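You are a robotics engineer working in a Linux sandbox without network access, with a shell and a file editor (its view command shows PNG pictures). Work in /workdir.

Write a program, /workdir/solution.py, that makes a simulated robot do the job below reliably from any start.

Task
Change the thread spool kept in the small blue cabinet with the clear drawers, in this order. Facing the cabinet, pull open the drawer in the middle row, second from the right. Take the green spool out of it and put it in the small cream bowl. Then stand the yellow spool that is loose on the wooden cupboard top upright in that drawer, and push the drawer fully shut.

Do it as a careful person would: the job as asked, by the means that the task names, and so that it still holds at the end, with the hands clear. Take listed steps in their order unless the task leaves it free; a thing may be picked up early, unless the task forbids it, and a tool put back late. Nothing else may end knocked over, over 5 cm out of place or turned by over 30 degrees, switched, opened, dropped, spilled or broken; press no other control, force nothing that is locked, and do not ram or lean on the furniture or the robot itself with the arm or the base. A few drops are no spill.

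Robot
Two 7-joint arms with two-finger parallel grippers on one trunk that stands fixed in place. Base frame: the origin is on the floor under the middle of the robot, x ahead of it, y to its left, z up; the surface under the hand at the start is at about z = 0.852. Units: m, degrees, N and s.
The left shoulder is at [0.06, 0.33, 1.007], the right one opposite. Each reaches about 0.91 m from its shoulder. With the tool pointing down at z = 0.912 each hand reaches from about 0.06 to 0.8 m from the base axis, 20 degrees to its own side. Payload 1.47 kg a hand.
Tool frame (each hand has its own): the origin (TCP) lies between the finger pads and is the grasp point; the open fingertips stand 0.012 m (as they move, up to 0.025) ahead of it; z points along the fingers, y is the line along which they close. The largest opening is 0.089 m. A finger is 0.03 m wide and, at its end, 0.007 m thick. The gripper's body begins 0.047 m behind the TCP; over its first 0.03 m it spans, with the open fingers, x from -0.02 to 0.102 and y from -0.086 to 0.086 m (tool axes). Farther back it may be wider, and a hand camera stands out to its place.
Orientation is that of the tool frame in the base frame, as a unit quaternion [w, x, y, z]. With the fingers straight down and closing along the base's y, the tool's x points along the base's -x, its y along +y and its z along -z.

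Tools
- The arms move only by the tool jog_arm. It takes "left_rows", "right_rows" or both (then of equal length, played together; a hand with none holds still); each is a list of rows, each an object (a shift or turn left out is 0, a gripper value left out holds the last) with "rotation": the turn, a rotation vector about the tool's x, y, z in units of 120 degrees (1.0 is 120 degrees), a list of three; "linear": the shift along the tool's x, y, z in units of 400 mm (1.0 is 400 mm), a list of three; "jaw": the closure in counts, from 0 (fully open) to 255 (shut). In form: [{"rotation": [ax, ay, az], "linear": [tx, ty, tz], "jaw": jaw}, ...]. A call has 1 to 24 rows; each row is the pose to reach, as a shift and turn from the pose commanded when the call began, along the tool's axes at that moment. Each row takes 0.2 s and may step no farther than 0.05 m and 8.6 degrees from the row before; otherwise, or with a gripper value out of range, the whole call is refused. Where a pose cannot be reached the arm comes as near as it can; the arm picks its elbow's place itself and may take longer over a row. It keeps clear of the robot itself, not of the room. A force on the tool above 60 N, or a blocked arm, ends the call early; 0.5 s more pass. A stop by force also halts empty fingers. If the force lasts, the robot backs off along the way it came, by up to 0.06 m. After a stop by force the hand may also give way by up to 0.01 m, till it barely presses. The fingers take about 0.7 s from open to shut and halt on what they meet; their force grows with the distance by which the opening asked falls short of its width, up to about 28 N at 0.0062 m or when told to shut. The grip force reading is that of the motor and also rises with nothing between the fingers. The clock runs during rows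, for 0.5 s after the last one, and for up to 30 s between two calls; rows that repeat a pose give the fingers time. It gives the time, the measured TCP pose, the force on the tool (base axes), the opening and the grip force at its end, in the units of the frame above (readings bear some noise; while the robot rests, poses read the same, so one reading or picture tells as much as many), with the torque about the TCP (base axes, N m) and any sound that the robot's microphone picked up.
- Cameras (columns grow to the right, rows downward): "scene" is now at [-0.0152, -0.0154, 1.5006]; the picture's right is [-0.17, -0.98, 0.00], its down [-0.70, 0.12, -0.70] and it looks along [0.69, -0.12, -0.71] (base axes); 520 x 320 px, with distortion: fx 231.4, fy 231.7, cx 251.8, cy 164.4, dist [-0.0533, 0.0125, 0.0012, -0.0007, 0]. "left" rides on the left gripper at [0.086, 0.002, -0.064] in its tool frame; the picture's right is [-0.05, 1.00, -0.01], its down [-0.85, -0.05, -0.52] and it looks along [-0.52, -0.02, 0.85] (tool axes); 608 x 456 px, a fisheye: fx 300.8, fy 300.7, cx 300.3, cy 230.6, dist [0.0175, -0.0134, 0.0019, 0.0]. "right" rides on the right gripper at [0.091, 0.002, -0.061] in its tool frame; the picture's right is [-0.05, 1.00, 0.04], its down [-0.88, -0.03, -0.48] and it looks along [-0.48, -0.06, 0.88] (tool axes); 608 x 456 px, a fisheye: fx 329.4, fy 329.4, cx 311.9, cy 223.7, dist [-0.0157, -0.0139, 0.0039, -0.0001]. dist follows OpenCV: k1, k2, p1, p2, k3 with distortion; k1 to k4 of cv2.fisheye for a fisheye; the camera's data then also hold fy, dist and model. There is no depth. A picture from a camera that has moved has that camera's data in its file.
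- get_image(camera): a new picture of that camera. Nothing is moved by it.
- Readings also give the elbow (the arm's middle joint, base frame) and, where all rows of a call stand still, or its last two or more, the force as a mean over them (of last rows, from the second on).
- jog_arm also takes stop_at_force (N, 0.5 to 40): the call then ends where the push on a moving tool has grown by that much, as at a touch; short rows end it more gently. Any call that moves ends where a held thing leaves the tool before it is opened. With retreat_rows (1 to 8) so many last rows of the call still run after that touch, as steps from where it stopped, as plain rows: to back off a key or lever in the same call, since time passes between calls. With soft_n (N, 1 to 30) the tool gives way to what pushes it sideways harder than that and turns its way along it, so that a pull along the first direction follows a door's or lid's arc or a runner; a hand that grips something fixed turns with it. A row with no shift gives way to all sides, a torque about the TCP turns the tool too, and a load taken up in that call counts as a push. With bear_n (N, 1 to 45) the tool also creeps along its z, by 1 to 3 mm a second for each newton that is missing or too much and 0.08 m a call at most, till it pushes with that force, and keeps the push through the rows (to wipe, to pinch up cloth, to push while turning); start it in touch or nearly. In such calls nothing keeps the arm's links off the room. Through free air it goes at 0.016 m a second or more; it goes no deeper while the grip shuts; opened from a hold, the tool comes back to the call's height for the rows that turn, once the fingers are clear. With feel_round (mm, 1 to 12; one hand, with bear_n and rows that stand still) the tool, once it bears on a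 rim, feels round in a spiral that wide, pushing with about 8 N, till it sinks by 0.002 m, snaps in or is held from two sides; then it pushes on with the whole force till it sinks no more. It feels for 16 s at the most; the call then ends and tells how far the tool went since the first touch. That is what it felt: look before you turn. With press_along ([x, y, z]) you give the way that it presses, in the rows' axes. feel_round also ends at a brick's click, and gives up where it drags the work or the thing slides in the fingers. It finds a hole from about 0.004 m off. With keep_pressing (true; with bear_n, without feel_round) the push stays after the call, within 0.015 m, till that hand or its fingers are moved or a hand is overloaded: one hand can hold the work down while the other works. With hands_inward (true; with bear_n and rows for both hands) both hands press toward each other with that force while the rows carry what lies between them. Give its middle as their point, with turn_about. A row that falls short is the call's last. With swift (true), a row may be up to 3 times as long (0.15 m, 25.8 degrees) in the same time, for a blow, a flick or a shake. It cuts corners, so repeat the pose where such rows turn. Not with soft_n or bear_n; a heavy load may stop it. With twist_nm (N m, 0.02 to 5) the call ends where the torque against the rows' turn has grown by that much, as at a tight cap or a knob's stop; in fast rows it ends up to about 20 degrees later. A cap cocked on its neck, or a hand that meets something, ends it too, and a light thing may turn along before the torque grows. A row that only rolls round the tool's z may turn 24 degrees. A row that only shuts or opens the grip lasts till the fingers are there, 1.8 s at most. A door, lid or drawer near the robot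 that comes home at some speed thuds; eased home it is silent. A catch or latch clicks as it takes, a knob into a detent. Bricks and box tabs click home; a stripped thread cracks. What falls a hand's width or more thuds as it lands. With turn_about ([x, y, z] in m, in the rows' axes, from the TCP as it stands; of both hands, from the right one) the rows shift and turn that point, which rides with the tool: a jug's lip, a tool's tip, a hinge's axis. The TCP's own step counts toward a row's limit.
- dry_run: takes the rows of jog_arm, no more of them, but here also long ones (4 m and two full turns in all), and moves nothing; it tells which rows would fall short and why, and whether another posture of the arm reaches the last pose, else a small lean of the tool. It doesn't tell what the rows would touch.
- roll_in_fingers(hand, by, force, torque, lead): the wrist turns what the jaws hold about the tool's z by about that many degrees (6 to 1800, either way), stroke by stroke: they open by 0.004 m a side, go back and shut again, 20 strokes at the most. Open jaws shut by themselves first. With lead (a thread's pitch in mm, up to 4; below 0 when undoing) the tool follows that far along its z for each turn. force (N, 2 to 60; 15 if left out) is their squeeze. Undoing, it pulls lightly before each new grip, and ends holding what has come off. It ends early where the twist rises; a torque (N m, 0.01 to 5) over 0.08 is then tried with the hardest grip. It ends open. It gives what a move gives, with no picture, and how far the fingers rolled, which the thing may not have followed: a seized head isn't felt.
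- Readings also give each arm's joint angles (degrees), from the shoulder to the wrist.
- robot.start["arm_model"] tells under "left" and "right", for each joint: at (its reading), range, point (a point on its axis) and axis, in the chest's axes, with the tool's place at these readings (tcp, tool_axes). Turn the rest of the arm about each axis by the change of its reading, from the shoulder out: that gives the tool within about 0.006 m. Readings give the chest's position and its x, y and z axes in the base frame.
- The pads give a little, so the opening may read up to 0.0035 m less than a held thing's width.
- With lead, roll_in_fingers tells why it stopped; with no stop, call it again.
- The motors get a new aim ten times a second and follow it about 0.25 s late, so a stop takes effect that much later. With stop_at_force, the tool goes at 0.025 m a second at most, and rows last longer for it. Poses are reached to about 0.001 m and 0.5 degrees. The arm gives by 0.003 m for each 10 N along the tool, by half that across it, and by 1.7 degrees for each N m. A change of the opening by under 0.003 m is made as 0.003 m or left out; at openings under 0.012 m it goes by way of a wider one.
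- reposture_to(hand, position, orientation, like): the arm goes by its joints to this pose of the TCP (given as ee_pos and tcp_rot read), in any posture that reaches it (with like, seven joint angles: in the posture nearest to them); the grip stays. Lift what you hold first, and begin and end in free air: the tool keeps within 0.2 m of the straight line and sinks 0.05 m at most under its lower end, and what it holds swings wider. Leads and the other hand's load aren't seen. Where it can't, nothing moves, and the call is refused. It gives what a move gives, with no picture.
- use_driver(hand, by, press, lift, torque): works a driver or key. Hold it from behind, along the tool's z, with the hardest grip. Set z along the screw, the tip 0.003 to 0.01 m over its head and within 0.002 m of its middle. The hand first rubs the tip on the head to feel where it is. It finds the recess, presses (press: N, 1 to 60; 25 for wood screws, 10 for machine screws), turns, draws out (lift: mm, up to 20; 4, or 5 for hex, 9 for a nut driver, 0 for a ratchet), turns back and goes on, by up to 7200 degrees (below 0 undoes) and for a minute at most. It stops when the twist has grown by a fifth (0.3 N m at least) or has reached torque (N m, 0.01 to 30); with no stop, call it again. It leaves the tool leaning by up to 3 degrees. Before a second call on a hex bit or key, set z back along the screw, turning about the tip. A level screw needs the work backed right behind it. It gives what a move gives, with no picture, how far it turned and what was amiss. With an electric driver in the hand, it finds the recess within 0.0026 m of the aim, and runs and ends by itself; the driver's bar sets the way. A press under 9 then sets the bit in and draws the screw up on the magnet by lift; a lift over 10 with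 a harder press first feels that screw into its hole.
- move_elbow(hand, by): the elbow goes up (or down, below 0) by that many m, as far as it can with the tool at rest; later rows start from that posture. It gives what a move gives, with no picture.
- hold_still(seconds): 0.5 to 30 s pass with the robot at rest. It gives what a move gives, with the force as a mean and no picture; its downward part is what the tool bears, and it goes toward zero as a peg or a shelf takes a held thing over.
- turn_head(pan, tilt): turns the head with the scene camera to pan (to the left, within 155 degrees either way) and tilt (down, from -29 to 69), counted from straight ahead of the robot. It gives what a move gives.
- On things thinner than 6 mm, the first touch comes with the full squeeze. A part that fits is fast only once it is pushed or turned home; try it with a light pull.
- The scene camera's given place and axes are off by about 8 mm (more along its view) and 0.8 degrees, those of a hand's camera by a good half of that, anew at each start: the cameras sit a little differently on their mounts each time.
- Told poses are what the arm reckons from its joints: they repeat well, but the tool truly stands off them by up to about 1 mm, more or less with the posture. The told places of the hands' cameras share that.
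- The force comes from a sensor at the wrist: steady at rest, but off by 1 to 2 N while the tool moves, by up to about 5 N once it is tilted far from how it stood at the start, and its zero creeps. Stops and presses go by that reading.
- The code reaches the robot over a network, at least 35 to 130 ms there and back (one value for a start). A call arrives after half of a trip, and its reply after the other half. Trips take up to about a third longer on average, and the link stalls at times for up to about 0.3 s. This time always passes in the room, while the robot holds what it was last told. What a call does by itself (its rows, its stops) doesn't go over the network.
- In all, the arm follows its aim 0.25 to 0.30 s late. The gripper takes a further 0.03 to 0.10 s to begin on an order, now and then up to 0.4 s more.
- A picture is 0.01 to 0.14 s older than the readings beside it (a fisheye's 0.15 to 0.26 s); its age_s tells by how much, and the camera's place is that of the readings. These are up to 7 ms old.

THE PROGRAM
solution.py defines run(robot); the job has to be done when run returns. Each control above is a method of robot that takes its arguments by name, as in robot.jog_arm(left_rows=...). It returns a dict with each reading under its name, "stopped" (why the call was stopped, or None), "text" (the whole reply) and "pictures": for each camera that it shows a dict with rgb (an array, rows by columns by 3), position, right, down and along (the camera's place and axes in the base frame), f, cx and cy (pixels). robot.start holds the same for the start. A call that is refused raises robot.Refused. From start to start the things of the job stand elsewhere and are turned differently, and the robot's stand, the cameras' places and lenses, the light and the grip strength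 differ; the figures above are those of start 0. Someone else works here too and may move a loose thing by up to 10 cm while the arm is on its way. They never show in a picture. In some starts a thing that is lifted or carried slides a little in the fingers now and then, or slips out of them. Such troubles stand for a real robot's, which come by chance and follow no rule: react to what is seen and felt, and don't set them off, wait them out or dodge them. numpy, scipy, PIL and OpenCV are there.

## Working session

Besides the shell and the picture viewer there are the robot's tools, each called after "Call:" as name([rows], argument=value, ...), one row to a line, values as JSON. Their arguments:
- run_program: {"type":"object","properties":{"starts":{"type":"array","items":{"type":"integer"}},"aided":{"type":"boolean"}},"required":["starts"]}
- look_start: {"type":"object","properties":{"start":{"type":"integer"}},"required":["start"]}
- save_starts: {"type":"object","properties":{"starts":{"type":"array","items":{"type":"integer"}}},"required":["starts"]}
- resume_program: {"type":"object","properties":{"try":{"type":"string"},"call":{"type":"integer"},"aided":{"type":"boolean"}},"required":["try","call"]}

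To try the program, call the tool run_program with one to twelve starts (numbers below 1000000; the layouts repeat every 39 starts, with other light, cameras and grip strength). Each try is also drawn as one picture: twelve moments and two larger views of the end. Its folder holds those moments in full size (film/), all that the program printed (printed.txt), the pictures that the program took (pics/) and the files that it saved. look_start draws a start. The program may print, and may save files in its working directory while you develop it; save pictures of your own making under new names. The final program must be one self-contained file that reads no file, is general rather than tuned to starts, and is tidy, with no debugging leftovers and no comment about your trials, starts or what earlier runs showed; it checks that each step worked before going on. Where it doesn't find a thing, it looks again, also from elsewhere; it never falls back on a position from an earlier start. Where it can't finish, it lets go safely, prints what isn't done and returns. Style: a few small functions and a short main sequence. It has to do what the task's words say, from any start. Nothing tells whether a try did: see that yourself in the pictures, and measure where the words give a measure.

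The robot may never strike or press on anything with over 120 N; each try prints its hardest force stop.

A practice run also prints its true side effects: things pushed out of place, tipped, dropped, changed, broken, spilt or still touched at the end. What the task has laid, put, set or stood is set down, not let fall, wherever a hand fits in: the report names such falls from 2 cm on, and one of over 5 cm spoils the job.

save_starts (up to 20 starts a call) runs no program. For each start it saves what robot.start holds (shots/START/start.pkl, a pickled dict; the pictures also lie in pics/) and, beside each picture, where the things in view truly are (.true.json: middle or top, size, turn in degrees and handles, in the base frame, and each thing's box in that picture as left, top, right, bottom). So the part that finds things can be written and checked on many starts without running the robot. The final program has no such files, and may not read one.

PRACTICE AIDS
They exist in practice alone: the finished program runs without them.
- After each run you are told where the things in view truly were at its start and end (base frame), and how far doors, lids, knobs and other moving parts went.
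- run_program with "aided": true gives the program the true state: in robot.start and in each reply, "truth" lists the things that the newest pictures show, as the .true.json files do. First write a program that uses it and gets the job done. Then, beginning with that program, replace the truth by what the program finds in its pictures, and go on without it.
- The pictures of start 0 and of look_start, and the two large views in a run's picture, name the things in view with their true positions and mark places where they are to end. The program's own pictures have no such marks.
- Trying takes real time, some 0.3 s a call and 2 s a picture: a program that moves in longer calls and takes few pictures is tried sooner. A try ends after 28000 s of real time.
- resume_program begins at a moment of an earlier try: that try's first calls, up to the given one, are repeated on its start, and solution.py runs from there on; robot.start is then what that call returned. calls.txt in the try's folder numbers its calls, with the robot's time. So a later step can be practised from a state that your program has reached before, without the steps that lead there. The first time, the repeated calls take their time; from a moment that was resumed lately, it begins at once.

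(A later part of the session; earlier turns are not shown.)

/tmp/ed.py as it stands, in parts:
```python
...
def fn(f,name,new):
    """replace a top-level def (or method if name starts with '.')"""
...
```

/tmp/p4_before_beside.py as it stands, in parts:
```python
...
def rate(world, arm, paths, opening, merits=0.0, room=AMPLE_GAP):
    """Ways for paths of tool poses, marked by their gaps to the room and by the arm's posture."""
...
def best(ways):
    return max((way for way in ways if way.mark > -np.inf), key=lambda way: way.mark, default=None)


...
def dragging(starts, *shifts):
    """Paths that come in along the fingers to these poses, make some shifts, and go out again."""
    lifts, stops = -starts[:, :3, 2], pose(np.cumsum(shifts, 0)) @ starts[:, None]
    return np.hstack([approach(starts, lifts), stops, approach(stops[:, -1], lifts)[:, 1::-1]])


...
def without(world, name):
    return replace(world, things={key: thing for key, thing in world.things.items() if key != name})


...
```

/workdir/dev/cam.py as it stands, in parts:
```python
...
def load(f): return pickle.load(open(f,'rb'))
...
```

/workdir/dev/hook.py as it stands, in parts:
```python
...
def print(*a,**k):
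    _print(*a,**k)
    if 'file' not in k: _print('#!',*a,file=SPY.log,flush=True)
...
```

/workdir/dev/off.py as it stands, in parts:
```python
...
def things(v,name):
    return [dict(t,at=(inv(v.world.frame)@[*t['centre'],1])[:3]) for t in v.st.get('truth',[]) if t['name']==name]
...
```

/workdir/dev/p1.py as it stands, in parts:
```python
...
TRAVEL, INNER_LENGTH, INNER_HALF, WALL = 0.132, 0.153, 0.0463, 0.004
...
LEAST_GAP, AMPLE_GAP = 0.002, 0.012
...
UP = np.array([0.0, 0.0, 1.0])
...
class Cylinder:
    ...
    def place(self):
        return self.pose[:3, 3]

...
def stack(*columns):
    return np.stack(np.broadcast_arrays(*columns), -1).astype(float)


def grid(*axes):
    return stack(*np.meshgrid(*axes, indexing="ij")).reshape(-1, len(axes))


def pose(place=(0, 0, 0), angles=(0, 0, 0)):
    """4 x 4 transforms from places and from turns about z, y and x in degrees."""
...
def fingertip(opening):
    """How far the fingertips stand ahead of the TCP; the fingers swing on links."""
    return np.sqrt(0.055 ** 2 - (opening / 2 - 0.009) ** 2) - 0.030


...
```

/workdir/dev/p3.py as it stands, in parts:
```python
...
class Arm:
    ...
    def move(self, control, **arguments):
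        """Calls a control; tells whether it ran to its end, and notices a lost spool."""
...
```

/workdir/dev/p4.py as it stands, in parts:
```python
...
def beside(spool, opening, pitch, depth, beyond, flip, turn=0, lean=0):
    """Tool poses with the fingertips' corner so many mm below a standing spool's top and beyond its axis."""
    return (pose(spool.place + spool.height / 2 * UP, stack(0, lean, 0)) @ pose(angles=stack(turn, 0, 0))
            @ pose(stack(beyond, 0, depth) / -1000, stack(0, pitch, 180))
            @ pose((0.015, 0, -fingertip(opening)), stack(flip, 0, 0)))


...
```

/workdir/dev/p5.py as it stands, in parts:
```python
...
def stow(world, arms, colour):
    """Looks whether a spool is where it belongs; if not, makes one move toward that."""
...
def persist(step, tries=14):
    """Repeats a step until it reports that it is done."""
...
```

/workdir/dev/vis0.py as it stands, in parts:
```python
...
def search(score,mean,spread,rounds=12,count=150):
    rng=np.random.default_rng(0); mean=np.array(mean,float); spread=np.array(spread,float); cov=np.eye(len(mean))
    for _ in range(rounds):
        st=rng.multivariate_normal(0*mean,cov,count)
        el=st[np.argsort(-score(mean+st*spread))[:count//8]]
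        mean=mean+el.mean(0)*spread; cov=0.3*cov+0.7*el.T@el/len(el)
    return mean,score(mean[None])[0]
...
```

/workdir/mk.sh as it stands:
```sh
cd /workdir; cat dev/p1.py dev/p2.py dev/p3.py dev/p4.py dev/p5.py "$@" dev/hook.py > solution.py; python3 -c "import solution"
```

```bash
cd /workdir && cat dev/p5.py; cat dev/hook.py; cat /tmp/ed.py
```

```text
# ---------------------------------------------------------------- working

@contextmanager
def visit(world, way):
    """Takes a hand in along a way until close by the work, and out again whatever happens."""
    if not way:
        raise Setback("no arm has room to get there")
    arm, drawn = way.arm, world.drawn
    if not arm.load:
        arm.grip(way.opening)
    go(arm, way.joints)
    try:
        if not arm.glide(way.poses[1], stop_at_force=10):
            raise Setback("something is in the way")
        yield arm, way.poses[2]
    except Setback:
        world.misses.append(way.poses[2])
        world.jostled |= in_drawer(world, way.poses[2][:3, 3])
        raise
    finally:
        for stage in way.poses[1::-1]:
            arm.glide(pose((world.drawn - drawn, 0, 0)) @ stage, 0.012)


def slide_drawer(world, arms, goal):
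    """Pulls the drawer to its stop by the tab, or pushes its front with the fingers beside the tab."""
    width, pull = 2 * TAB_HALF * world.scale, goal > AJAR
    front = measure_drawer(world, arms) if pull else TRAVEL * world.scale
    turns, corner = grid([0], np.arange(20, 66, 5), [180]), pose((0.015, 0, -fingertip(width + 0.012)))
    stroke = np.array([goal - front - 0.007 * (not pull), 0, 0])
    paths = dragging(pose((front + 0.007, 0, TAB_HEIGHT * world.scale - 0.002), turns) @ corner, stroke)
    way = best(way for arm in arms for way in rate(replace(world, drawn=-0.01), arm, paths, width + 0.012,
                                                   -abs(turns[:, 1] - 35) / 50))
    world.drawn = front + 0.007 * (not pull)
    with visit(world, way) as (arm, start):
        if not arm.glide(start, stop_at_force=6):
            raise Setback("the fingers did not get round the tab")
        if pull:
            arm.grip(width - 0.012)
        arm.touch(way.poses[3], (0.001 if goal == AJAR else 0.012) * unit(stroke), 10)
        there = abs(arm.tool - way.poses[3])[0, 3] < 0.005 and arm.opening > width - 0.007
        world.drawn = goal if there else world.drawn + (arm.tool - start)[0, 3]
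        if pull:
            arm.grip(way.opening)
    world.jostled = not there
    if not there:
        raise Setback("the drawer did not go all the way")


def draw(world, way):
    """Draws a spool out from under the cabinet's edge."""
    with visit(world, way) as (arm, end):
        arm.glide(end, stop_at_force=5)
        arm.grip(0)
        arm.glide(way.poses[3], stop_at_force=8)
        arm.grip(way.opening)
        arm.glide(way.poses[4], 0.006)


def rub(world, way, squeeze):
    """Presses a finger lightly on a spool that no hand can get round, and takes it along a little."""
    with visit(world, way) as (arm, start):
        press, drag, release = np.diff(way.poses[2:6, :3, 3], axis=0)
        arm.glide(start, stop_at_force=4)
        if arm.glide(pose(0.005 * unit(press)) @ way.poses[3], 0.001, stop_at_force=2):
            raise Setback("the spool was not felt")
        arm.glide(pose(drag + squeeze * unit(press)) @ arm.tool, 0.003, stop_at_force=12)
        arm.glide(pose(release) @ arm.tool, 0.002)
        arm.glide(way.poses[6], 0.006)
    world.jostled = in_drawer(world, start[:3, 3]) and drag[0] < 0


def bring_out(world, arms, colour):
    """Moves a spool that can't be picked up where it is to where there is more room."""
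    spool = world.things[colour]
    if not in_drawer(world, spool.place) and world.drawn != AJAR:
        return slide_drawer(world, arms, AJAR)
    if in_drawer(world, spool.place) and spool.upright:
        if way := way_to_draw(world, arms, colour):
            return draw(world, way)
        if way := way_to_roll(world, arms, colour):
            return rub(world, way, 0.0002)
    return rub(world, way_to_nudge(world, arms, colour), 0.001)


def take(world, way, colour):
    """Picks a spool up, after a last look whether it is still there."""
    spool = world.things[colour]
    with visit(world, replace(way, opening=opening_for(without(world, colour), way, spool))) as (arm, end):
        view = arm.look()
        end_on = abs(unit(view.eye[:3, 3] - spool.place) @ spool.axis) > 0.9
        seen = spool if end_on else see(world, [view], colour)
        if not seen or norm(seen.place - spool.place) > 0.01 or abs(seen.axis @ spool.axis) < 0.95:
            raise Setback(f"the {colour} spool is no longer where it was")
        aside = np.clip((seen.place - spool.place) @ end[:3, 1], -way.gap / 2, way.gap / 2)
        if not arm.glide(end @ pose((0, aside, 0)), stop_at_force=5):
            raise Setback(f"the fingers did not get round the {colour} spool")
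        arm.load = replace(spool, pose=inv(end) @ spool.pose)
        arm.grip(0)
    if not arm.load:
        raise Setback(f"the {colour} spool did not come along")
    del world.things[colour]


def put(world, arm, colour, spots):
    """Sets the held spool down on the first of these spots that it can get to."""
    ways = (ways_to_put(world, arm, arm.load, inv(arm.load.pose)[None], spot)[0] for spot in spots)
    way = next(filter(None, ways), None)
    with visit(world, way) as (_, end):
        view, bowl = arm.look(), world.things["bowl"]
        if over_bowl(world, end[:3, 3]) and not in_drawer(world, end[:3, 3]):
            seen = see(world, [view], "bowl")
            if not seen or norm(seen.place - bowl.place) > 0.015:
                raise Setback("the bowl is no longer where it was")
        if not arm.touch(end, 0.016 * unit((end - arm.tool)[:3, 3]), 3) or not arm.load:
            raise Setback(f"the {colour} spool did not come to rest")
        spool, arm.load = replace(arm.load, pose=arm.tool @ arm.load.pose), None
        arm.grip(opening_for(world, way, spool))
        world.things[colour] = spool


def carry(world, arms, colour):
    """Carries a spool home, or else to a spot for a better hold; makes room first where that is needed."""
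    spool, wide = world.things[colour], TRAVEL * world.scale
    inside = in_drawer(world, spool.place)
    settings = [wide] if inside else sorted((wide, AJAR), key=lambda drawn: abs(drawn - world.drawn))
    for choice, drawn in itertools.product((0, 1), settings):
        then = replace(world, drawn=drawn)
        if way := way_to_take(then, arms, colour, spots_for(then, colour)[choice]):
            break
    else:
        return bring_out(world, arms, colour)
    if drawn != world.drawn:
        return slide_drawer(world, arms, drawn)
    easier = inside and spool.upright and way.gap < 1.5 * LEAST_GAP and way_to_draw(world, arms, colour)
    if easier and easier.gap > 1.5 * way.gap:
        return draw(world, easier)
    take(world, way, colour)
    return put(world, way.arm, colour, spots_for(world, colour))


def stow(world, arms, colour):
    """Looks whether a spool is where it belongs; if not, makes one move toward that."""
    holder, wide = next((arm for arm in arms if arm.load), None), TRAVEL * world.scale
    if world.jostled and not holder:
        slide_drawer(world, arms, AJAR)  # from there its tab is found for sure
        slide_drawer(world, arms, wide)
    if colour == "green" and not locate(world, [holder] if holder else arms, "bowl"):
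        raise Setback("the bowl is not to be seen")
    if holder:
        return put(world, holder, colour, spots_for(world, colour))
    spool = locate(world, arms, colour)
    inside = spool and in_drawer(world, spool.place)
    if not spool or (inside and world.drawn != wide):
        slide_drawer(world, arms, AJAR if world.drawn == wide else wide)
        raise Setback(f"the {colour} spool is not to be seen")
    home = (inside and spool.upright) if colour == "yellow" else (not inside and over_bowl(world, spool.place))
    return home or carry(world, arms, colour)


def open_drawer(world, arms):
    slide_drawer(world, arms, TRAVEL * world.scale)
    return True


def shut_drawer(world, arms):
    slide_drawer(world, arms, 0)
    return measure_drawer(world, arms) < 0.005


def withdraw(world, arms):
    """Sets down a spool that is still held, and takes both hands clear."""
    for arm in arms:
        if arm.load:
            put(world, arm, "held", [free_spot(world)])
        if abs(arm.joints - REST).max() > 15:
            arm.travel(REST)
    return True


def persist(step, tries=14):
    """Repeats a step until it reports that it is done."""
    for _ in range(tries):
        try:
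            if step():
                return True
        except Setback as setback:
            print(f"Trying again: {setback}")
    return False


def wake(robot):
    world, state = World(), dict(robot.start)
    left, right = arms = [Arm(robot, name, state, world) for name in ("left", "right")]
    left.partner, right.partner = right, left
    return world, arms


def run(robot):
    world, arms = wake(robot)
    steps = {"find the cabinet and the bowl": lambda: survey(robot, world, arms),
             "open the drawer": lambda: open_drawer(world, arms),
             "put the green spool in the bowl": lambda: stow(world, arms, "green"),
             "stand the yellow spool in the drawer": lambda: stow(world, arms, "yellow"),
             "shut the drawer": lambda: shut_drawer(world, arms)}
    undone = list(itertools.dropwhile(lambda name: persist(steps[name]), steps))
    persist(lambda: withdraw(world, arms))
    print("Not done: " + "; ".join(undone) if undone else "The spool is changed and the drawer is shut.")


import pickle as _pk, time as _tm
np.set_printoptions(precision=1,suppress=True,linewidth=200)
_G={}
def _log(*a): print(*a,file=SPY.log,flush=True)
def _true(name):
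    return [dict(t,at=(inv(_G['w'].frame)@[*t['centre'],1])[:3]) for t in SPY.st.get('truth') or [] if t['name']==name]
def _near(name,p):
    return min(_true(name),key=lambda t:norm(t['at']-p),default=None)
def _ang(T): return np.round(Rotation.from_matrix(T[:3,:3]).as_euler('ZYX',degrees=True)[:2]).astype(int)
class _Spy:
    def __init__(s,robot): s._r=robot; s.start=robot.start; s.Refused=robot.Refused; s.n=0; s.c=0; s.st=dict(robot.start); s.log=open('log.txt','w'); _pk.dump(dict(robot.start),open('start.pkl','wb'))
    def __getattr__(s,name):
        def f(**k):
            s.c+=1
            try: o=getattr(s._r,name)(**k)
            except s._r.Refused as e:
                _log(s.c,name,'REFUSED',e); raise
            s.st.update(o); w=_G['w']
            if name=='get_image':
                _pk.dump({'pic':o['pictures'][k['camera']],'cam':k['camera'],'st':{a:v for a,v in s.st.items() if a!='pictures'},'w':dict(frame=w.frame,scale=w.scale,drawn=w.drawn,things={n:vars(t) for n,t in w.things.items() if t},others=[vars(t) for t in w.others]),'arms':{a.name:dict(mount=a.mount,cast=a.cast,load=a.load and vars(a.load)) for a in _G['arms']}},open(f"snap{s.n:02d}_{k['camera']}.pkl",'wb')); _log(s.c,'SNAP',s.n,k['camera']); s.n+=1
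            elif name!='hold_still':
                h=k.get('hand') or ('left' if 'left_rows' in k else 'right'); rows=k.get(h+'_rows',[{}]); a=_G['arms'][h=='right']
                T=pose(o[h+'_ee_pos']); T[:3,:3]=Rotation.from_quat(np.roll(o[h+'_tcp_rot'],-1)).as_matrix(); T=inv(w.frame)@T; x=''
                if a.load:
                    p=(T@a.load.pose)[:3,3]; t=_near('thread spool',p)
                    if t: x='load %s tilt %s'%((t['at']-p)*1000,t['tilt'])
                _log(s.c,o['clock'],name[:3],h[0],k.get('stop_at_force',''),'j%d'%rows[-1]['jaw'] if 'jaw' in rows[-1] else '',T[:3,3]*1000,_ang(T),'F',w.frame[:3,:3].T@o[h+'_wrist_force'],'op %.1f'%(1000*o[h+'_opening']),'dq %d'%abs(np.subtract(k['like'],o[h+'_joint angles'])).max() if 'like' in k else 'q%s'%np.int32(o[h+'_joint angles']),x,('STOP '+o['stopped'][:70]) if o['stopped'] else '',[v for a,v in o.items() if 'sound' in a or 'heard' in a] or '')
            return o
        return f
def _wrap(name,after):
    f=globals().get(name)
    def g(*a,**k):
        r=f(*a,**k); after(r,*a); return r
    if f: globals()[name]=g
def _seen(r,w,views,name='bowl'):
    t=r and _near('small bowl' if name=='bowl' else 'thread spool',r.place)
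    _log('# see',name,len(views),'q',np.int32(np.array(getattr(w,'q',0))*100),r and (np.r_[r.place,r.radius,r.height]*1000),r and r.upright,*(['err',np.r_[r.place-t['at'],r.radius-t['size'][0]/2,r.height-t['size'][2]]*1000,t['tilt']] if t else []))
def _cab(r,w,views):
    t=_near('middle third trimmings cabinet drawer',0)
    _log('# cab',r and round(float(r),2),round(w.scale,3),*(['err',(np.array([.009*w.scale+t['now'],0,TAB_HEIGHT*w.scale])-(inv(w.frame)@[*t['handles'][0],1])[:3])*1000] if t else []))
_wrap('wake',lambda r,*a:_G.update(w=r[0],arms=r[1]))
_wrap('see_spool',_seen); _wrap('see_bowl',_seen); _wrap('fit_cabinet',_cab); _wrap('spot_cabinet',_cab)
_wrap('see_drawer',lambda r,*a:_log('# drawer %.1f'%(r*1000),[t['now']*1000 for t in _true('middle third trimmings cabinet drawer')]))
_wrap('see_others',lambda r,*a:_log('# others',*[np.r_[o.place[:2],o.radius,o.height]*1000 for o in r]))
_wrap('see_load',lambda r,*a:_log('# load',r and (r.place*1000,_ang(r.pose))))
_wrap('visit',lambda r,w,way,*a:_log('# way',way and (way.arm.name,_ang(way.poses[2]),'gap %.1f mark %.1f'%(way.gap*1000,way.mark))))
_print=print
def print(*a,**k):
    _print(*a,**k)
    if 'file' not in k: _print('#!',*a,file=SPY.log,flush=True)
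_run=run
def run(robot):
    global SPY
    SPY=_Spy(robot); t=_tm.process_time()
    try: _run(SPY)
    finally: print('cpu',round(_tm.process_time()-t),'calls',SPY.c); SPY.log.close()
def sub(f,a,b,n=1):
    p=f'/workdir/dev/{f}.py'; s=open(p).read()
    assert s.count(a)>=1,('missing',f,a)
    assert n==0 or s.count(a)==n,('many',f,a)
    open(p,'w').write(s.replace(a,b))
def fn(f,name,new):
    """replace a top-level def (or method if name starts with '.')"""
    import re
    p=f'/workdir/dev/{f}.py'; s=open(p).read()
    if name[0]=='.':
        m=re.search(r'^    def %s\(.*?(?=\n\n    def |\n\n    @|\n\n\n|\n\Z)'%name[1:],s,re.S|re.M)
    else: m=re.search(r'^def %s\(.*?(?=\n\n\n|\n\Z)'%name,s,re.S|re.M)
    open(p,'w').write(s[:m.start()]+new.strip('\n')+s[m.end():])
```

```bash
cd /workdir && grep -n "def way_to_roll" -A22 /tmp/p4_before_beside.py; ls runs | tail -8; cat /tmp/g4.py; cat brief.sh; cat lg.sh
```

```text
112:def way_to_roll(world, arms, colour):
113-    """The best way to roll a standing spool out of a corner, between a finger and the drawer's side."""
114-    spool, ways = world.things[colour], []
115-    side, needed = np.sign(spool.place[1]), 0.58 * world.drawn - spool.place[0]
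116-    play = INNER_HALF * world.scale - abs(spool.place[1]) - spool.radius + 0.005
117-    astride = 2 * spool.radius + play + WALL + 0.006  # the other finger passes outside the drawer
118-    pitch, flip, depth, lead = grid(np.arange(-5, 51, 5), [0, 180], np.arange(0.01, 0.04, 0.005),
119-                                    np.arange(-0.006, 0.013, 0.003)).T
120-    for opening, face, merit in ((astride, astride / 2, 0), (0.001, -0.013, -2)):  # by a pad or a finger's back
121-        flanges = spool.place + stack(-np.sign(needed) * lead, side * (face - spool.radius - 0.005), spool.height / 2)
122-        starts = pose(flanges, stack(0, pitch, 180)) @ pose(stack(0, 0, depth - fingertip(opening)), stack(flip, 0, 0))
123-        paths = dragging(starts, (0, side * play, 0), (np.clip(1.3 * needed, -0.04, 0.05), 0, 0), (0, -side * 0.005, 0))
124-        ways += [way for arm in arms for way in rate(without(world, colour), arm, paths, opening,
125-                                                     merit + np.log(depth * (lead + 0.01)))]
126-    return best(ways)
127-
128-
129-def way_to_nudge(world, arms, colour):
130-    """The best way to set the shut fingertips on a spool and drag it into the open."""
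131-    spool, inside = world.things[colour], in_drawer(world, world.things[colour].place)
132-    drag = (((0.55 * world.drawn, 0, 0) if inside else free_spot(world)) - spool.place) * (0.8, 0.8, 0)
133-    drag *= min(1, 0.04 / norm(drag))
134-    length = np.array([0.005, 0, 0]) if spool.upright else 0.45 * spool.height * spool.axis
028_start44
028_start63
028_start64
028_start69
028_start74
029_start71
030_start71
031_start71
exec(open('/workdir/dev/plan.py').read())
for s in (11,-30):
  for x,y in ((-8,12),(-8,30),(0,18),(0,30),(8,26),(12,30),(16,30),(24,30),(35,25),(112,30)):
    w,arms,now=setup(abs(s)); k=w.scale; r,h=.0157*k,.047*k
    w.things['green']=sp=Cylinder(pose((x/1000*k,np.sign(s)*y/1000*k,FLOOR*k+h/2)),r,h); t0=time.time()
    way=way_to_roll(w,arms,'green')
    print(s,x,y,say(way),way and (np.round((inv(way.poses[2])@[*sp.place+h/2*UP,1])[:3]*1000-[0,0,1000*fingertip(way.opening)])),'%.1f'%(time.time()-t0))
# brief.sh dirs...
for d in "$@"; do echo "== $d"; sh lg.sh $d '^#!|^# way|^# others|^# cab|^# drawer|REFUSED' 130 | sed "s/# way (//; s/'//g; s/ mark -[0-9.]*)//; s/(\[//; s/\]),//; s/# //; s/left,/L/; s/right,/R/" | tr '\n' '|'; echo; done
# lg.sh dir [grep pattern]
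sed 's/  */ /g; s/\[ /[/g; s/ \]/]/g; s/STOP stopped in row/STOP/; s/array//g; s/: the force on the tool changed.*//' $1/log.txt | grep -E "${2:-.}" | cut -c1-${3:-170}
```

```bash
cd /workdir && grep -n "def way_to_draw" -A20 /tmp/p4_before_beside.py; python3 - <<'E'
import sys; sys.path.insert(0,'/tmp')
from ed import *
fn('p4','way_to_roll','''
def way_to_roll(world, arms, colour):
    """The best way to roll a standing spool out of a corner, between a finger and the drawer's side."""
    spool, world = world.things[colour], without(world, colour)
    side, needed = np.sign(spool.place[1]), 0.58 * world.drawn - spool.place[0]
    play = INNER_HALF * world.scale - abs(spool.place[1]) - spool.radius + 0.005
    opening = 2 * spool.radius + play + WALL + 0.006  # the other finger passes outside the drawer
    pitch, flip, depth, lead = grid(range(0, 51, 5), [0, 180], np.arange(0.01, 0.04, 0.005),
                                    np.arange(-0.006, 0.013, 0.003)).T
    aside = side * (opening / 2 - spool.radius - 0.005)
    starts = (pose(spool.place + stack(-np.sign(needed) * lead, aside, spool.height / 2), stack(0, pitch, 180))
              @ pose(stack(0, 0, depth - fingertip(opening)), stack(flip, 0, 0)))
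    stroke = np.clip(1.3 * needed, -0.04, 0.05)
    paths = dragging(starts, (0, side * play, 0), (stroke, 0, 0), (0, -side * 0.005, 0))
    return best(way for arm in arms for way in rate(world, arm, paths, opening, np.log(depth * (lead + 0.01))))
''')
E
sh mk.sh; python3 /tmp/g4.py
```

```text
97:def way_to_draw(world, arms, colour):
98-    """The best way to pinch a spool that stands at the drawer's back or side, and draw it to the middle."""
99-    spool = world.things[colour]
100-    if spool.place[0] < 0.3 * world.drawn:
101-        drag, choices = (0.035, 0, 0.001), ([0], range(-40, 41, 5), np.arange(25, 56, 2.5), range(8, 23, 2))
102-    else:
103-        drag, choices = (0, -0.8 * spool.place[1], 0.001), ([0, 8, 16], range(-105, 106, 15), range(0, 41, 10), [12])
104-    lean, turn, pitch, depth, beyond, flip = grid(*choices, range(4, 11, 2), [0, 180]).T
105-    starts = (pose(spool.place + spool.height / 2 * UP, stack(0, lean, 0)) @ pose(angles=stack(turn, 0, 0))
106-              @ pose(stack(beyond, 0, depth) / -1000, stack(0, pitch, 180))
107-              @ pose((0.015, 0, -fingertip(2 * spool.radius)), stack(flip, 0, 0)))
108-    return best(way for arm in arms for way in rate(without(world, colour), arm, dragging(starts, drag),
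109-                                                    2 * (spool.radius + LEAST_GAP), np.log(beyond) - lean / 50))
110-
111-
112-def way_to_roll(world, arms, colour):
113-    """The best way to roll a standing spool out of a corner, between a finger and the drawer's side."""
114-    spool, ways = world.things[colour], []
115-    side, needed = np.sign(spool.place[1]), 0.58 * world.drawn - spool.place[0]
116-    play = INNER_HALF * world.scale - abs(spool.place[1]) - spool.radius + 0.005
117-    astride = 2 * spool.radius + play + WALL + 0.006  # the other finger passes outside the drawer
11 -8 12 NONE None 0.3
11 -8 30 NONE None 0.3
11 0 18 NONE None 0.3
11 0 30 NONE None 0.3
11 8 26 NONE None 0.3
11 12 30 NONE None 0.3
11 16 30 l y0 p20 ax gap2.9 m-16.1 [-6.  3. -8.] 0.4
11 24 30 l y0 p25 ax gap4.6 m-14.7 [ -3.   3. -14.] 0.4
11 35 25 l y0 p25 ax gap5.0 m-14.2 [  5.   5. -13.] 0.5
11 112 30 l y0 p10 ax gap3.0 m-14.8 [  6.   3. -36.] 0.4
-30 -8 12 NONE None 0.2
-30 -8 30 NONE None 0.3
-30 0 18 NONE None 0.3
-30 0 30 NONE None 0.3
-30 8 26 NONE None 0.3
-30 12 30 NONE None 0.3
-30 16 30 l y0 p20 ax gap4.3 m-15.6 [-6. -3. -8.] 0.4
-30 24 30 l y0 p20 ax gap5.2 m-14.2 [ -3.  -3. -19.] 0.4
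-30 35 25 l y0 p20 ax gap6.1 m-13.7 [  8.  -5. -13.] 0.5
-30 112 30 l y0 p0 up gap5.6 m-14.1 [  6.  -3. -35.] 0.4
```

```bash
cd /workdir && cat dev/mkres.py; ls -t /tmp/*.py | head -12; for f in $(ls -t /tmp/b*.py | head -2); do echo "--- $f"; cat $f; done; ls runs/031_start71; sh lg.sh runs/031_start71 '^#' 150 | head -30
```

```text
"""mkres.py rundir snap body.py : solution.py that resumes with the run's world and runs exp(world,arms)"""
import sys,pickle,glob,base64,zlib,subprocess
d,n,body=sys.argv[1:]; p=pickle.load(open(glob.glob('%s/snap%02d_*.pkl'%(d,int(n)))[0],'rb')); st=pickle.load(open(d+'/start.pkl','rb'))
for c in st['pictures'].values(): c['rgb']=c['rgb'][:8,:8]
blob=base64.b64encode(zlib.compress(pickle.dumps((st,p['w'],p['arms']))))
subprocess.run(['sh','mk.sh'])
open('solution.py','a').write('''
def _run(robot):
    import base64,zlib
    st,q,A=_pk.loads(zlib.decompress(base64.b64decode(%r)))
    robot.start={**st,**robot.start,'pictures':st['pictures']}
    w,arms=wake(robot); w.frame,w.scale,w.drawn=q['frame'],q['scale'],q['drawn']
    w.things={n:Cylinder(**t) for n,t in q['things'].items()}; w.others=[Cylinder(**t) for t in q['others']]
    for a in arms: m=A[a.name]; a.mount,a.cast=m['mount'],m['cast']
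    exp(w,arms)
'''%blob+open(body).read())
/tmp/e9.py
/tmp/b1.py
/tmp/g4.py
/tmp/e8.py
/tmp/p4_before_beside.py
/tmp/e7.py
/tmp/e6.py
/tmp/wall.py
/tmp/e5.py
/tmp/e4.py
/tmp/g5.py
/tmp/c9.py
--- /tmp/b1.py
def exp(w,arms):
    sp=locate(w,arms,'green'); v=replace(sp,pose=pose((.024,0,0))@sp.pose)
    ch=grid(range(25,56,5),[12,15,18,21,24],[0],[0,180],range(-30,31,10)).T
    paths=dragging(beside(v,.001,*ch),(GOAL+.013-v.place[0],0,0),(.02,0,0.01))
    way=best(x for a in arms for x in rate(without(w,'green'),a,paths,.001,ch[1]/10-abs(ch[4])/20))
    with visit(w,way) as (arm,start):
        for p in way.poses[2:6]: arm.glide(p,stop_at_force=6)
    persist(lambda: stow(w,arms,'green'))
GOAL=-0.004
calls.txt
film
film.png
log.txt
pics
printed.txt
snap00_left.pkl
snap01_right.pkl
snap02_right.pkl
snap03_right.pkl
snap04_right.pkl
snap05_right.pkl
snap06_right.pkl
snap07_right.pkl
snap08_right.pkl
snap09_right.pkl
snap10_right.pkl
snap11_right.pkl
snap12_right.pkl
snap13_right.pkl
snap14_right.pkl
snap15_right.pkl
snap16_right.pkl
snap17_right.pkl
snap18_right.pkl
snap19_right.pkl
snap20_right.pkl
snap21_right.pkl
snap22_right.pkl
snap23_right.pkl
snap24_right.pkl
snap25_right.pkl
snap26_right.pkl
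snap27_right.pkl
snap28_right.pkl
snap29_right.pkl
snap30_right.pkl
solution.py
start.pkl
# see green 1 q [44 40 40 33 41 23 26 26] [23.9 31. 105.6 13.9 44.3] True err [-0.1 -0.1 1.4 -0.1 0.3] 0
# see green 1 q [75 71 62 71 69 48 48 48] [24.2 31.5 104.8 13.6 42.9] True err [0.1 0.4 0.7 -0.4 -1.1] 0
# way ('left', ([-10, 25]), 'gap 4.2 mark -4.5')
# see bowl 1 q 239 [158.1 -187.3 23.9 60.5 47.8] True err [1.8 6.4 2.8 -0.5 1.8] 0
# see green 1 q [16 19 19 19 57 53 53 43] [2.9 31.8 105. 13.3 43.1] True err [2.8 0.2 0.8 -0.7 -0.9] 0
# way ('left', ([0, 30]), 'gap 6.5 mark -2.5')
# see bowl 1 q 238 [158.1 -186.9 23.9 60.4 47.8] True err [1.7 6.8 2.8 -0.6 1.8] 0
# see green 1 q [19 23 23 23 43 43 43 29] [-5.6 32.1 105.9 14.9 45.1] True err [0.3 -0.7 1.8 0.9 1.1] 0
# way ('left', ([0, 35]), 'gap 3.2 mark -3.2')
#! Trying again: the spool was not felt
# way ('left', ([0, 35]), 'gap 7.4 mark -5.0')
# drawer 27.0 [26.0]
# way ('left', ([0, 35]), 'gap 12.0 mark -4.6')
# see bowl 1 q 238 [158.1 -186.8 23.9 60.5 47.8] True err [1.7 6.9 2.8 -0.5 1.8] 0
# see green 1 q [15 22 22 18 54 52 52 45] [-1.4 33.6 105.4 12.1 44.] True err [4.5 0.8 1.2 -1.9 -0.] 0
# way ('left', ([0, 30]), 'gap 5.8 mark -3.0')
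# see bowl 1 q 239 [158.3 -186.6 23.9 60.5 47.8] True err [1.9 7.1 2.8 -0.5 1.8] 0
# see green 1 q [17 21 20 21 43 41 41 32] [-7.1 31.8 106. 14.6 45.2] True err [-0.2 -1. 1.9 0.6 1.2] 0
# way ('left', ([0, 40]), 'gap 2.7 mark -3.5')
# see bowl 1 q 237 [157.9 -186.8 23.9 60.5 47.8] True err [1.5 6.9 2.8 -0.5 1.8] 0
# see green 1 q [15 20 20 19 53 49 49 44] [-2.3 32.6 105.2 12.4 43.5] True err [3.7 -0.2 1. -1.6 -0.5] 0
# way ('left', ([0, 30]), 'gap 5.3 mark -3.1')
# see bowl 1 q 237 [158.2 -187.3 23.9 60.5 47.8] True err [1.9 6.4 2.8 -0.5 1.8] 0
# see green 1 q [17 21 21 21 32 32 39 24] [6.1 37. 97.8 14.4 43.6] False err [18.1 5.1 -6.4 0.4 -0.4] 0
# way None
#! Trying again: no arm has room to get there
# see bowl 1 q 238 [158. -186.9 23.9 60.4 47.8] True err [1.6 6.8 2.8 -0.6 1.8] 0
# see green 1 q [16 18 19 19 32 33 41 34] [6.7 35.7 98. 14.7 44.2] False err [18.6 3.8 -6.1 0.7 0.2] 0
# way None
#! Trying again: no arm has room to get there
```

```bash
cd /workdir && python3 - <<'E'
import sys,re; sys.path.insert(0,'/tmp')
from ed import *
s=open('/workdir/dev/p4.py').read()
m=re.search(r'^def beside\(.*?\n\n\n',s,re.S|re.M); open('/tmp/beside.py','w').write(m.group(0))
open('/workdir/dev/p4.py','w').write(s[:m.start()]+s[m.end():])
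fn('p4','way_to_draw','''
def way_to_draw(world, arms, colour):
    """The best way to pinch a spool that stands at the drawer's back or side, and draw it to the middle."""
    spool, world = world.things[colour], without(world, colour)
    if spool.place[0] < 0.3 * world.drawn:
        drag = 0.035, 0, 0.001
        choices = [0], range(-40, 41, 5), np.arange(25, 56, 2.5), np.arange(0.008, 0.023, 0.002)
    else:
        drag = 0, -0.8 * spool.place[1], 0.001
        choices = [0, 8, 16], range(-105, 106, 15), range(0, 41, 10), [0.012]
    lean, turn, pitch, depth, beyond, flip = grid(*choices, [0.004, 0.006, 0.008, 0.01], [0, 180]).T
    starts = (pose(spool.place + spool.height / 2 * UP, stack(0, lean, 0)) @ pose(angles=stack(turn, 0, 0))
              @ pose(-stack(beyond, 0, depth), stack(0, pitch, 180))
              @ pose((0.015, 0, -fingertip(2 * spool.radius)), stack(flip, 0, 0)))
    paths, opening = dragging(starts, drag), 2 * (spool.radius + LEAST_GAP)
    return best(way for arm in arms for way in rate(world, arm, paths, opening, np.log(beyond) - lean / 50))
''')
E
head -5 runs/031_start71/calls.txt; wc -l runs/031_start71/calls.txt; grep -n get_image runs/031_start71/calls.txt | cut -c1-100| sed -n 1,30p; sh lg.sh runs/031_start71 'SNAP|see green' 120 | head -12
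```

```text
1 0.1 s get_image
2 1.2 s hold_still
3 1.3 s get_image
4 2.8 s reposture_to
5 4.2 s reposture_to
244 runs/031_start71/calls.txt
1:1 0.1 s get_image
3:3 1.3 s get_image
8:8 6.6 s get_image
10:10 7.9 s get_image
14:14 12.3 s get_image
16:16 14.1 s get_image
20:20 20.7 s get_image
23:23 24.5 s get_image
26:26 27.4 s get_image
31:31 35.8 s get_image
34:34 38.7 s get_image
37:37 47.4 s get_image
50:50 72.8 s get_image
53:53 76.8 s get_image
56:56 79.8 s get_image
62:62 89.0 s get_image
76:76 117.4 s get_image
79:79 120.4 s get_image
95:95 156.2 s get_image
98:98 159.8 s get_image
120:120 209.1 s get_image
136:136 239.1 s get_image
139:139 242.6 s get_image
154:154 279.8 s get_image
157:157 283.6 s get_image
175:175 321.5 s get_image
178:178 324.2 s get_image
193:193 361.0 s get_image
196:196 364.7 s get_image
199:199 368.4 s get_image
3 SNAP 0 left
# see green 1 q [44 40 40 33 41 23 26 26] [23.9 31. 105.6 13.9 44.3] True err [-0.1 -0.1 1.4 -0.1 0.3] 0
9 SNAP 1 right
# see green 1 q [75 71 62 71 69 48 48 48] [24.2 31.5 104.8 13.6 42.9] True err [0.1 0.4 0.7 -0.4 -1.1] 0
23 SNAP 2 right
26 SNAP 3 right
# see green 1 q [16 19 19 19 57 53 53 43] [2.9 31.8 105. 13.3 43.1] True err [2.8 0.2 0.8 -0.7 -0.9] 0
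42 SNAP 4 right
45 SNAP 5 right
# see green 1 q [19 23 23 23 43 43 43 29] [-5.6 32.1 105.9 14.9 45.1] True err [0.3 -0.7 1.8 0.9 1.1] 0
67 SNAP 6 right
83 SNAP 7 right
```

```bash
cd /workdir && cat > /tmp/b2.py <<'E'
def exp(w,arms):
    persist(lambda: stow(w,arms,'green'),7)
E
python3 dev/mkres.py runs/031_start71 3 /tmp/b2.py
```

```text
(no output)
```

Call:
resume_program(try="031_start71", call=79, aided=true)

```text
start 71: the program crashed; ended at 120 s after 0 calls; force stops 0; side effects: none; picture: runs/032_start71/film.png
truly, at the start (base frame, m): middle third trimmings cabinet drawer middle [0.669, 0.143, 0.956], slid to 0.0265 (shut 0.0, open 0.133); thread spool middle [0.698, 0.111, 0.963], turned 127.0 degrees; small bowl middle [0.455, 0.331, 0.88], turned 106.0 degrees; thread spool middle [0.41, 0.178, 0.879], turned -179.0 degrees; middle third trimmings cabinet drawer inside top [0.671, 0.143, 0.941], turned -89.0 degrees; dial middle [0.517, -0.147, 0.908], turned to 0.0 degrees (shut 0.0, open 355.0); button middle [0.668, 0.022, 1.014], turned -68.0 degrees; drying timer middle [0.517, -0.147, 0.875], turned -89.0 degrees; top right trimmings cabinet drawer middle [0.698, 0.035, 1.028], slid to 0.0 (shut 0.0, open 0.133); button middle [0.674, 0.114, 1.014], turned -129.0 degrees; button middle [0.699, 0.065, 1.014], turned -46.0 degrees; top third trimmings cabinet drawer middle [0.696, 0.143, 1.028], slid to 0.0 (shut 0.0, open 0.133); middle right trimmings cabinet drawer middle [0.698, 0.035, 0.956], slid to 0.0 (shut 0.0, open 0.133); button middle [0.682, 0.165, 1.014], turned -18.0 degrees; button middle [0.694, 0.04, 0.943], turned -129.0 degrees; button middle [0.732, 0.023, 1.014], turned -9.0 degrees
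truly, at the end (base frame, m): middle third trimmings cabinet drawer middle [0.563, 0.14, 0.956], slid to 0.1325 (shut 0.0, open 0.133); thread spool middle [0.616, 0.109, 0.963], turned 126.0 degrees; small bowl middle [0.455, 0.331, 0.88], turned 106.0 degrees; thread spool middle [0.41, 0.178, 0.879], turned -179.0 degrees; middle third trimmings cabinet drawer inside top [0.565, 0.14, 0.941], turned -89.0 degrees; water bottle cap middle [0.672, -0.398, 1.069], turned -89.0 degrees; button middle [0.668, 0.022, 1.014], turned -68.0 degrees; top right trimmings cabinet drawer middle [0.698, 0.035, 1.028], slid to 0.0 (shut 0.0, open 0.133); dial middle [0.517, -0.147, 0.908], turned to 0.0 degrees (shut 0.0, open 355.0); middle right trimmings cabinet drawer middle [0.698, 0.035, 0.956], slid to 0.0 (shut 0.0, open 0.133); water bottle middle [0.672, -0.398, 0.966], turned -89.0 degrees; drying timer middle [0.517, -0.147, 0.875], turned -89.0 degrees; button middle [0.674, 0.114, 1.014], turned -129.0 degrees; top third trimmings cabinet drawer middle [0.696, 0.143, 1.028], slid to 0.0 (shut 0.0, open 0.133); button middle [0.659, 0.001, 0.871], turned -140.0 degrees; button middle [0.639, 0.371, 1.014], turned -89.0 degrees
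truly, parts that move: middle third trimmings cabinet drawer slides from 0 (shut) to 133 (open) mm: 26.5 at the start, 26.5 to 132.5 on the way, 132.5 at the end; dial turns from 0 (shut) to 355 (open) degrees: 0 at the start, 0 to 0 on the way, 0 at the end; top right trimmings cabinet drawer slides from 0 (shut) to 133 (open) mm: 0 at the start, 0 to 0 on the way, 0 at the end; top third trimmings cabinet drawer slides from 0 (shut) to 133 (open) mm: 0 at the start, 0 to 0 on the way, 0 at the end; middle right trimmings cabinet drawer slides from 0 (shut) to 133 (open) mm: 0 at the start, 0 to 0 on the way, 0 at the end; top second trimmings cabinet drawer slides from 0 (shut) to 133 (open) mm: 0 at the start, 0 to 0 on the way, 0 at the end; top left trimmings cabinet drawer slides from 0 (shut) to 133 (open) mm: 0 at the start, 0 to 0 on the way, 0 at the end; middle second trimmings cabinet drawer slides from 0 (shut) to 133 (open) mm: 0 at the start, 0 to 0 on the way, 0 at the end
cpu 0 calls 0
Traceback (most recent call last):
  File "solution.py", line 1186, in run
    try: _run(SPY)
         ~~~~^^^^^
  File "solution.py", line 1193, in _run
    w,arms=wake(robot); w.frame,w.scale,w.drawn=q['frame'],q['scale'],q['drawn']
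           ~~~~^^^^^^^
  File "solution.py", line 1164, in g
    r=f(*a,**k); after(r,*a); return r
  File "solution.py", line 1115, in wake
    left, right = arms = [Arm(robot, name, state, world) for name in ("left", "right")]
                          ~~~^^^^^^^^^^^^^^^^^^^^^^^^^^^
  File "solution.py", line 511, in __init__
    self.told_eye = inv(self.tool) @ View(robot.start["pictures"][name], world).eye
                                          ~~~~~~~~~~~~~~~~~~~~~~~^^^^^^
KeyError: 'right'
```

```bash
cd /workdir && cp runs/025_start71/start.pkl runs/031_start71/start.pkl; python3 dev/mkres.py runs/031_start71 3 /tmp/b2.py; grep -n "told_eye = " dev/p3.py
```

```text
63:        self.told_eye = inv(self.tool) @ View(robot.start["pictures"][name], world).eye
```

```bash
cd /workdir && cat > /tmp/b2.py <<'E'
def exp(w,arms):
    arms[0].move('hold_still',seconds=0.5)
    persist(lambda: stow(w,arms,'green'),7)
E
python3 dev/mkres.py runs/031_start71 3 /tmp/b2.py
```

```text
(no output)
```

Call:
resume_program(try="031_start71", call=79, aided=true)

```text
start 71: the program ran to its end; ended at 206 s after 45 calls; force stops 0; side effects: none; picture: runs/033_start71/film.png
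truly, at the start (base frame, m): middle third trimmings cabinet drawer middle [0.669, 0.143, 0.956], slid to 0.0265 (shut 0.0, open 0.133); thread spool middle [0.698, 0.111, 0.963], turned 127.0 degrees; small bowl middle [0.455, 0.331, 0.88], turned 106.0 degrees; thread spool middle [0.41, 0.178, 0.879], turned -179.0 degrees; middle third trimmings cabinet drawer inside top [0.671, 0.143, 0.941], turned -89.0 degrees; dial middle [0.517, -0.147, 0.908], turned to 0.0 degrees (shut 0.0, open 355.0); button middle [0.668, 0.022, 1.014], turned -68.0 degrees; drying timer middle [0.517, -0.147, 0.875], turned -89.0 degrees; top right trimmings cabinet drawer middle [0.698, 0.035, 1.028], slid to 0.0 (shut 0.0, open 0.133); button middle [0.674, 0.114, 1.014], turned -129.0 degrees; button middle [0.699, 0.065, 1.014], turned -46.0 degrees; top third trimmings cabinet drawer middle [0.696, 0.143, 1.028], slid to 0.0 (shut 0.0, open 0.133); middle right trimmings cabinet drawer middle [0.698, 0.035, 0.956], slid to 0.0 (shut 0.0, open 0.133); button middle [0.682, 0.165, 1.014], turned -18.0 degrees; button middle [0.694, 0.04, 0.943], turned -129.0 degrees; button middle [0.732, 0.023, 1.014], turned -9.0 degrees
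truly, at the end (base frame, m): middle third trimmings cabinet drawer middle [0.563, 0.14, 0.956], slid to 0.1325 (shut 0.0, open 0.133); thread spool middle [0.616, 0.109, 0.963], turned 126.0 degrees; small bowl middle [0.455, 0.331, 0.88], turned 106.0 degrees; thread spool middle [0.41, 0.178, 0.879], turned -179.0 degrees; middle third trimmings cabinet drawer inside top [0.565, 0.14, 0.941], turned -89.0 degrees; top third trimmings cabinet drawer middle [0.696, 0.143, 1.028], slid to 0.0 (shut 0.0, open 0.133); button middle [0.682, 0.165, 1.014], turned -18.0 degrees; button middle [0.674, 0.114, 1.014], turned -129.0 degrees; button middle [0.658, 0.251, 1.014], turned -53.0 degrees; top second trimmings cabinet drawer middle [0.693, 0.252, 1.028], slid to 0.0 (shut 0.0, open 0.133); button middle [0.675, 0.275, 1.014], turned -21.0 degrees; button middle [0.699, 0.065, 1.014], turned -46.0 degrees; top right trimmings cabinet drawer middle [0.698, 0.035, 1.028], slid to 0.0 (shut 0.0, open 0.133); button middle [0.668, 0.022, 1.014], turned -68.0 degrees; middle second trimmings cabinet drawer middle [0.693, 0.252, 0.956], slid to 0.0 (shut 0.0, open 0.133); crayon middle [0.695, 0.266, 0.945], turned 0.0 degrees
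truly, parts that move: middle third trimmings cabinet drawer slides from 0 (shut) to 133 (open) mm: 26.5 at the start, 26.5 to 132.5 on the way, 132.5 at the end; dial turns from 0 (shut) to 355 (open) degrees: 0 at the start, 0 to 0 on the way, 0 at the end; top right trimmings cabinet drawer slides from 0 (shut) to 133 (open) mm: 0 at the start, 0 to 0 on the way, 0 at the end; top third trimmings cabinet drawer slides from 0 (shut) to 133 (open) mm: 0 at the start, 0 to 0 on the way, 0 at the end; middle right trimmings cabinet drawer slides from 0 (shut) to 133 (open) mm: 0 at the start, 0 to 0 on the way, 0 at the end; bottom right trimmings cabinet drawer slides from 0 (shut) to 133 (open) mm: 0 at the start, 0 to 0 on the way, 0 at the end; top left trimmings cabinet drawer slides from 0 (shut) to 133 (open) mm: 0 at the start, 0 to 0 on the way, 0 at the end; spotlight switch rocker turns from -7 (shut) to 7 (open) degrees: 7 at the start, 7 to 7 on the way, 7 at the end
Trying again: no arm has room to get there
Trying again: no arm has room to get there
Trying again: no arm has room to get there
Trying again: no arm has room to get there
Trying again: no arm has room to get there
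Trying again: no arm has room to get there
Trying again: no arm has room to get there
cpu 34 calls 45
```

```bash
cd /workdir && cat gs.sh; python3 - <<'E'
import glob,pickle,numpy as np,os
from numpy.linalg import inv,norm
n=0
for d in sorted(glob.glob('runs/0*')):
    fs=sorted(glob.glob(d+'/snap*.pkl'))
    if len(fs)<12 or 'scene' not in fs[0]: continue
    n+=1; tr=[]; ys=[]; bs=[]
    last=pickle.load(open(fs[-1],'rb'))['w']; F=inv(last['frame']); k=last['scale']
    for f in fs:
        p=pickle.load(open(f,'rb')); T=p['st'].get('truth') or []
        dr=[t for t in T if t['name']=='middle third trimmings cabinet drawer']
        for t in T:
            q=(F@[*t['centre'],1])[:3] if 'centre' in t else None
            if t['name']=='thread spool' and dr and abs(q[2]-.107*k)<.008 and abs(q[1])<.05 and q[0]<dr[0]['now']:
                v=np.array([q[0]-dr[0]['now']+.132*k,q[1]])/k*1000
                if not tr or norm(v-tr[-1][1])>4: tr.append((int(f.split('snap')[1][:2]),v))
            if t['name']=='thread spool' and q[2]<.026 and (not ys or norm(q-ys[-1])>.01): ys.append(q)
            if t['name']=='small bowl' and (not bs or norm(q-bs[-1])>.01): bs.append(q)
    print(d[5:].replace('start',''),' '.join('%d:(%d,%d)'%(i,*v) for i,v in tr[:-1]),'Y'*(len(ys)-1),'B'*(len(bs)-1))
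print(n)
E
```

```text
# gs.sh dir : spool sightings and ways on one line
sh lg.sh $1 '^# see (green|yellow) 1|^#!|^# way' 170 | sed -E "s/# see (.)[a-z]* 1 q \[[^]]*\] /\1/; s/ [-0-9.]+ [-0-9.]+\] True err.*/]/; s/ [-0-9.]+ [-0-9.]+\] False err.*/]lying/; s/\.[0-9]*//g; s/# way \(//; s/'//g; s/ mark -[0-9.]*\)//; s/\(\[//; s/\]\),//; s/left,/L/; s/right,/R/; s/#! //; s/Trying again/TA/" | tr '\n' '|'; echo
013_1 11:(67,7)  
013_16 0:(37,-1) 22:(79,0)  
013_3 0:(40,-9)  
013_8 0:(104,8) YYYYYYYYYYYYYYYYYY 
014_10 0:(79,29) 24:(77,0)  
014_4 12:(26,-9) YYYYYYYYYY 
014_5   
014_6 12:(18,-22) 15:(20,0) 28:(80,0) Y 
014_7 0:(103,17)  
014_9 12:(18,4)  
015_17 0:(30,26) 15:(32,9) 27:(78,0) Y 
015_26 0:(104,-29) 15:(105,-8) 24:(78,0)  
015_29 0:(110,-31) YYYYYYYYYYYYYYYYYYYYYYYYYYYYYY 
015_5 12:(39,-29) 19:(98,-18)  
016_1 11:(67,7) 22:(81,0)  
016_28 0:(64,-31)  
016_29 0:(111,-31) 12:(63,20) YYYYYYYYY 
016_3 0:(40,-9)  B
016_30 0:(108,28) 20:(108,12)  
016_7 0:(103,18)  
017_11   
017_12   
017_13 0:(88,21) 22:(77,-1)  
017_15 0:(94,-1) YYYYYYYYYYYYYYYYY 
017_18   
017_19 0:(52,-11) YYY 
017_20 12:(28,-32) 18:(27,-12) Y 
017_21 0:(37,-2)  
018_11 13:(-2,-15) 15:(28,-17)  
018_18 12:(-5,12) 15:(34,11) 24:(79,0)  
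018_23 12:(2,15) 15:(40,15)  
018_24 12:(28,27) 15:(27,9) 41:(80,0) YY 
018_31 12:(35,28) 15:(38,3) 24:(77,0)  
018_36 12:(-5,3) 15:(30,3)  
018_37 12:(35,-3) YYYYYYYYYYYYYYYYYYYYY 
024_24 13:(28,28) 15:(43,29) 17:(72,29) 26:(80,0)  
024_30 0:(108,28) 16:(100,29) 18:(80,29)  
024_38 0:(109,-26) 15:(101,-31) 17:(80,-31) 26:(79,0)  
024_5 12:(39,-29) 15:(68,-32) 17:(85,-32)  
025_50 12:(0,-13) 15:(39,-13)  
025_51 12:(4,13) 15:(43,14) 24:(74,-2) YYYYYYYYY 
025_61 0:(97,-16) 24:(78,0)  
025_64  Y 
025_66 0:(47,-18)  
025_71 0:(23,31) 15:(37,32) 17:(63,32)  
025_73 0:(57,-4) 25:(77,0) Y 
025_74 13:(21,27) 15:(47,31) 17:(99,31) 20:(63,31)  
028_44 12:(39,-30) 15:(64,-34) 17:(65,-7)  
028_63 12:(27,27) 15:(54,29) 17:(55,5) 26:(78,0)  
028_64 0:(34,-10) 22:(77,0)  
028_69 0:(110,30) 12:(49,-12) 22:(77,0)  
028_74 13:(22,26) 15:(66,30) 18:(65,6) 27:(78,0)  
52
```

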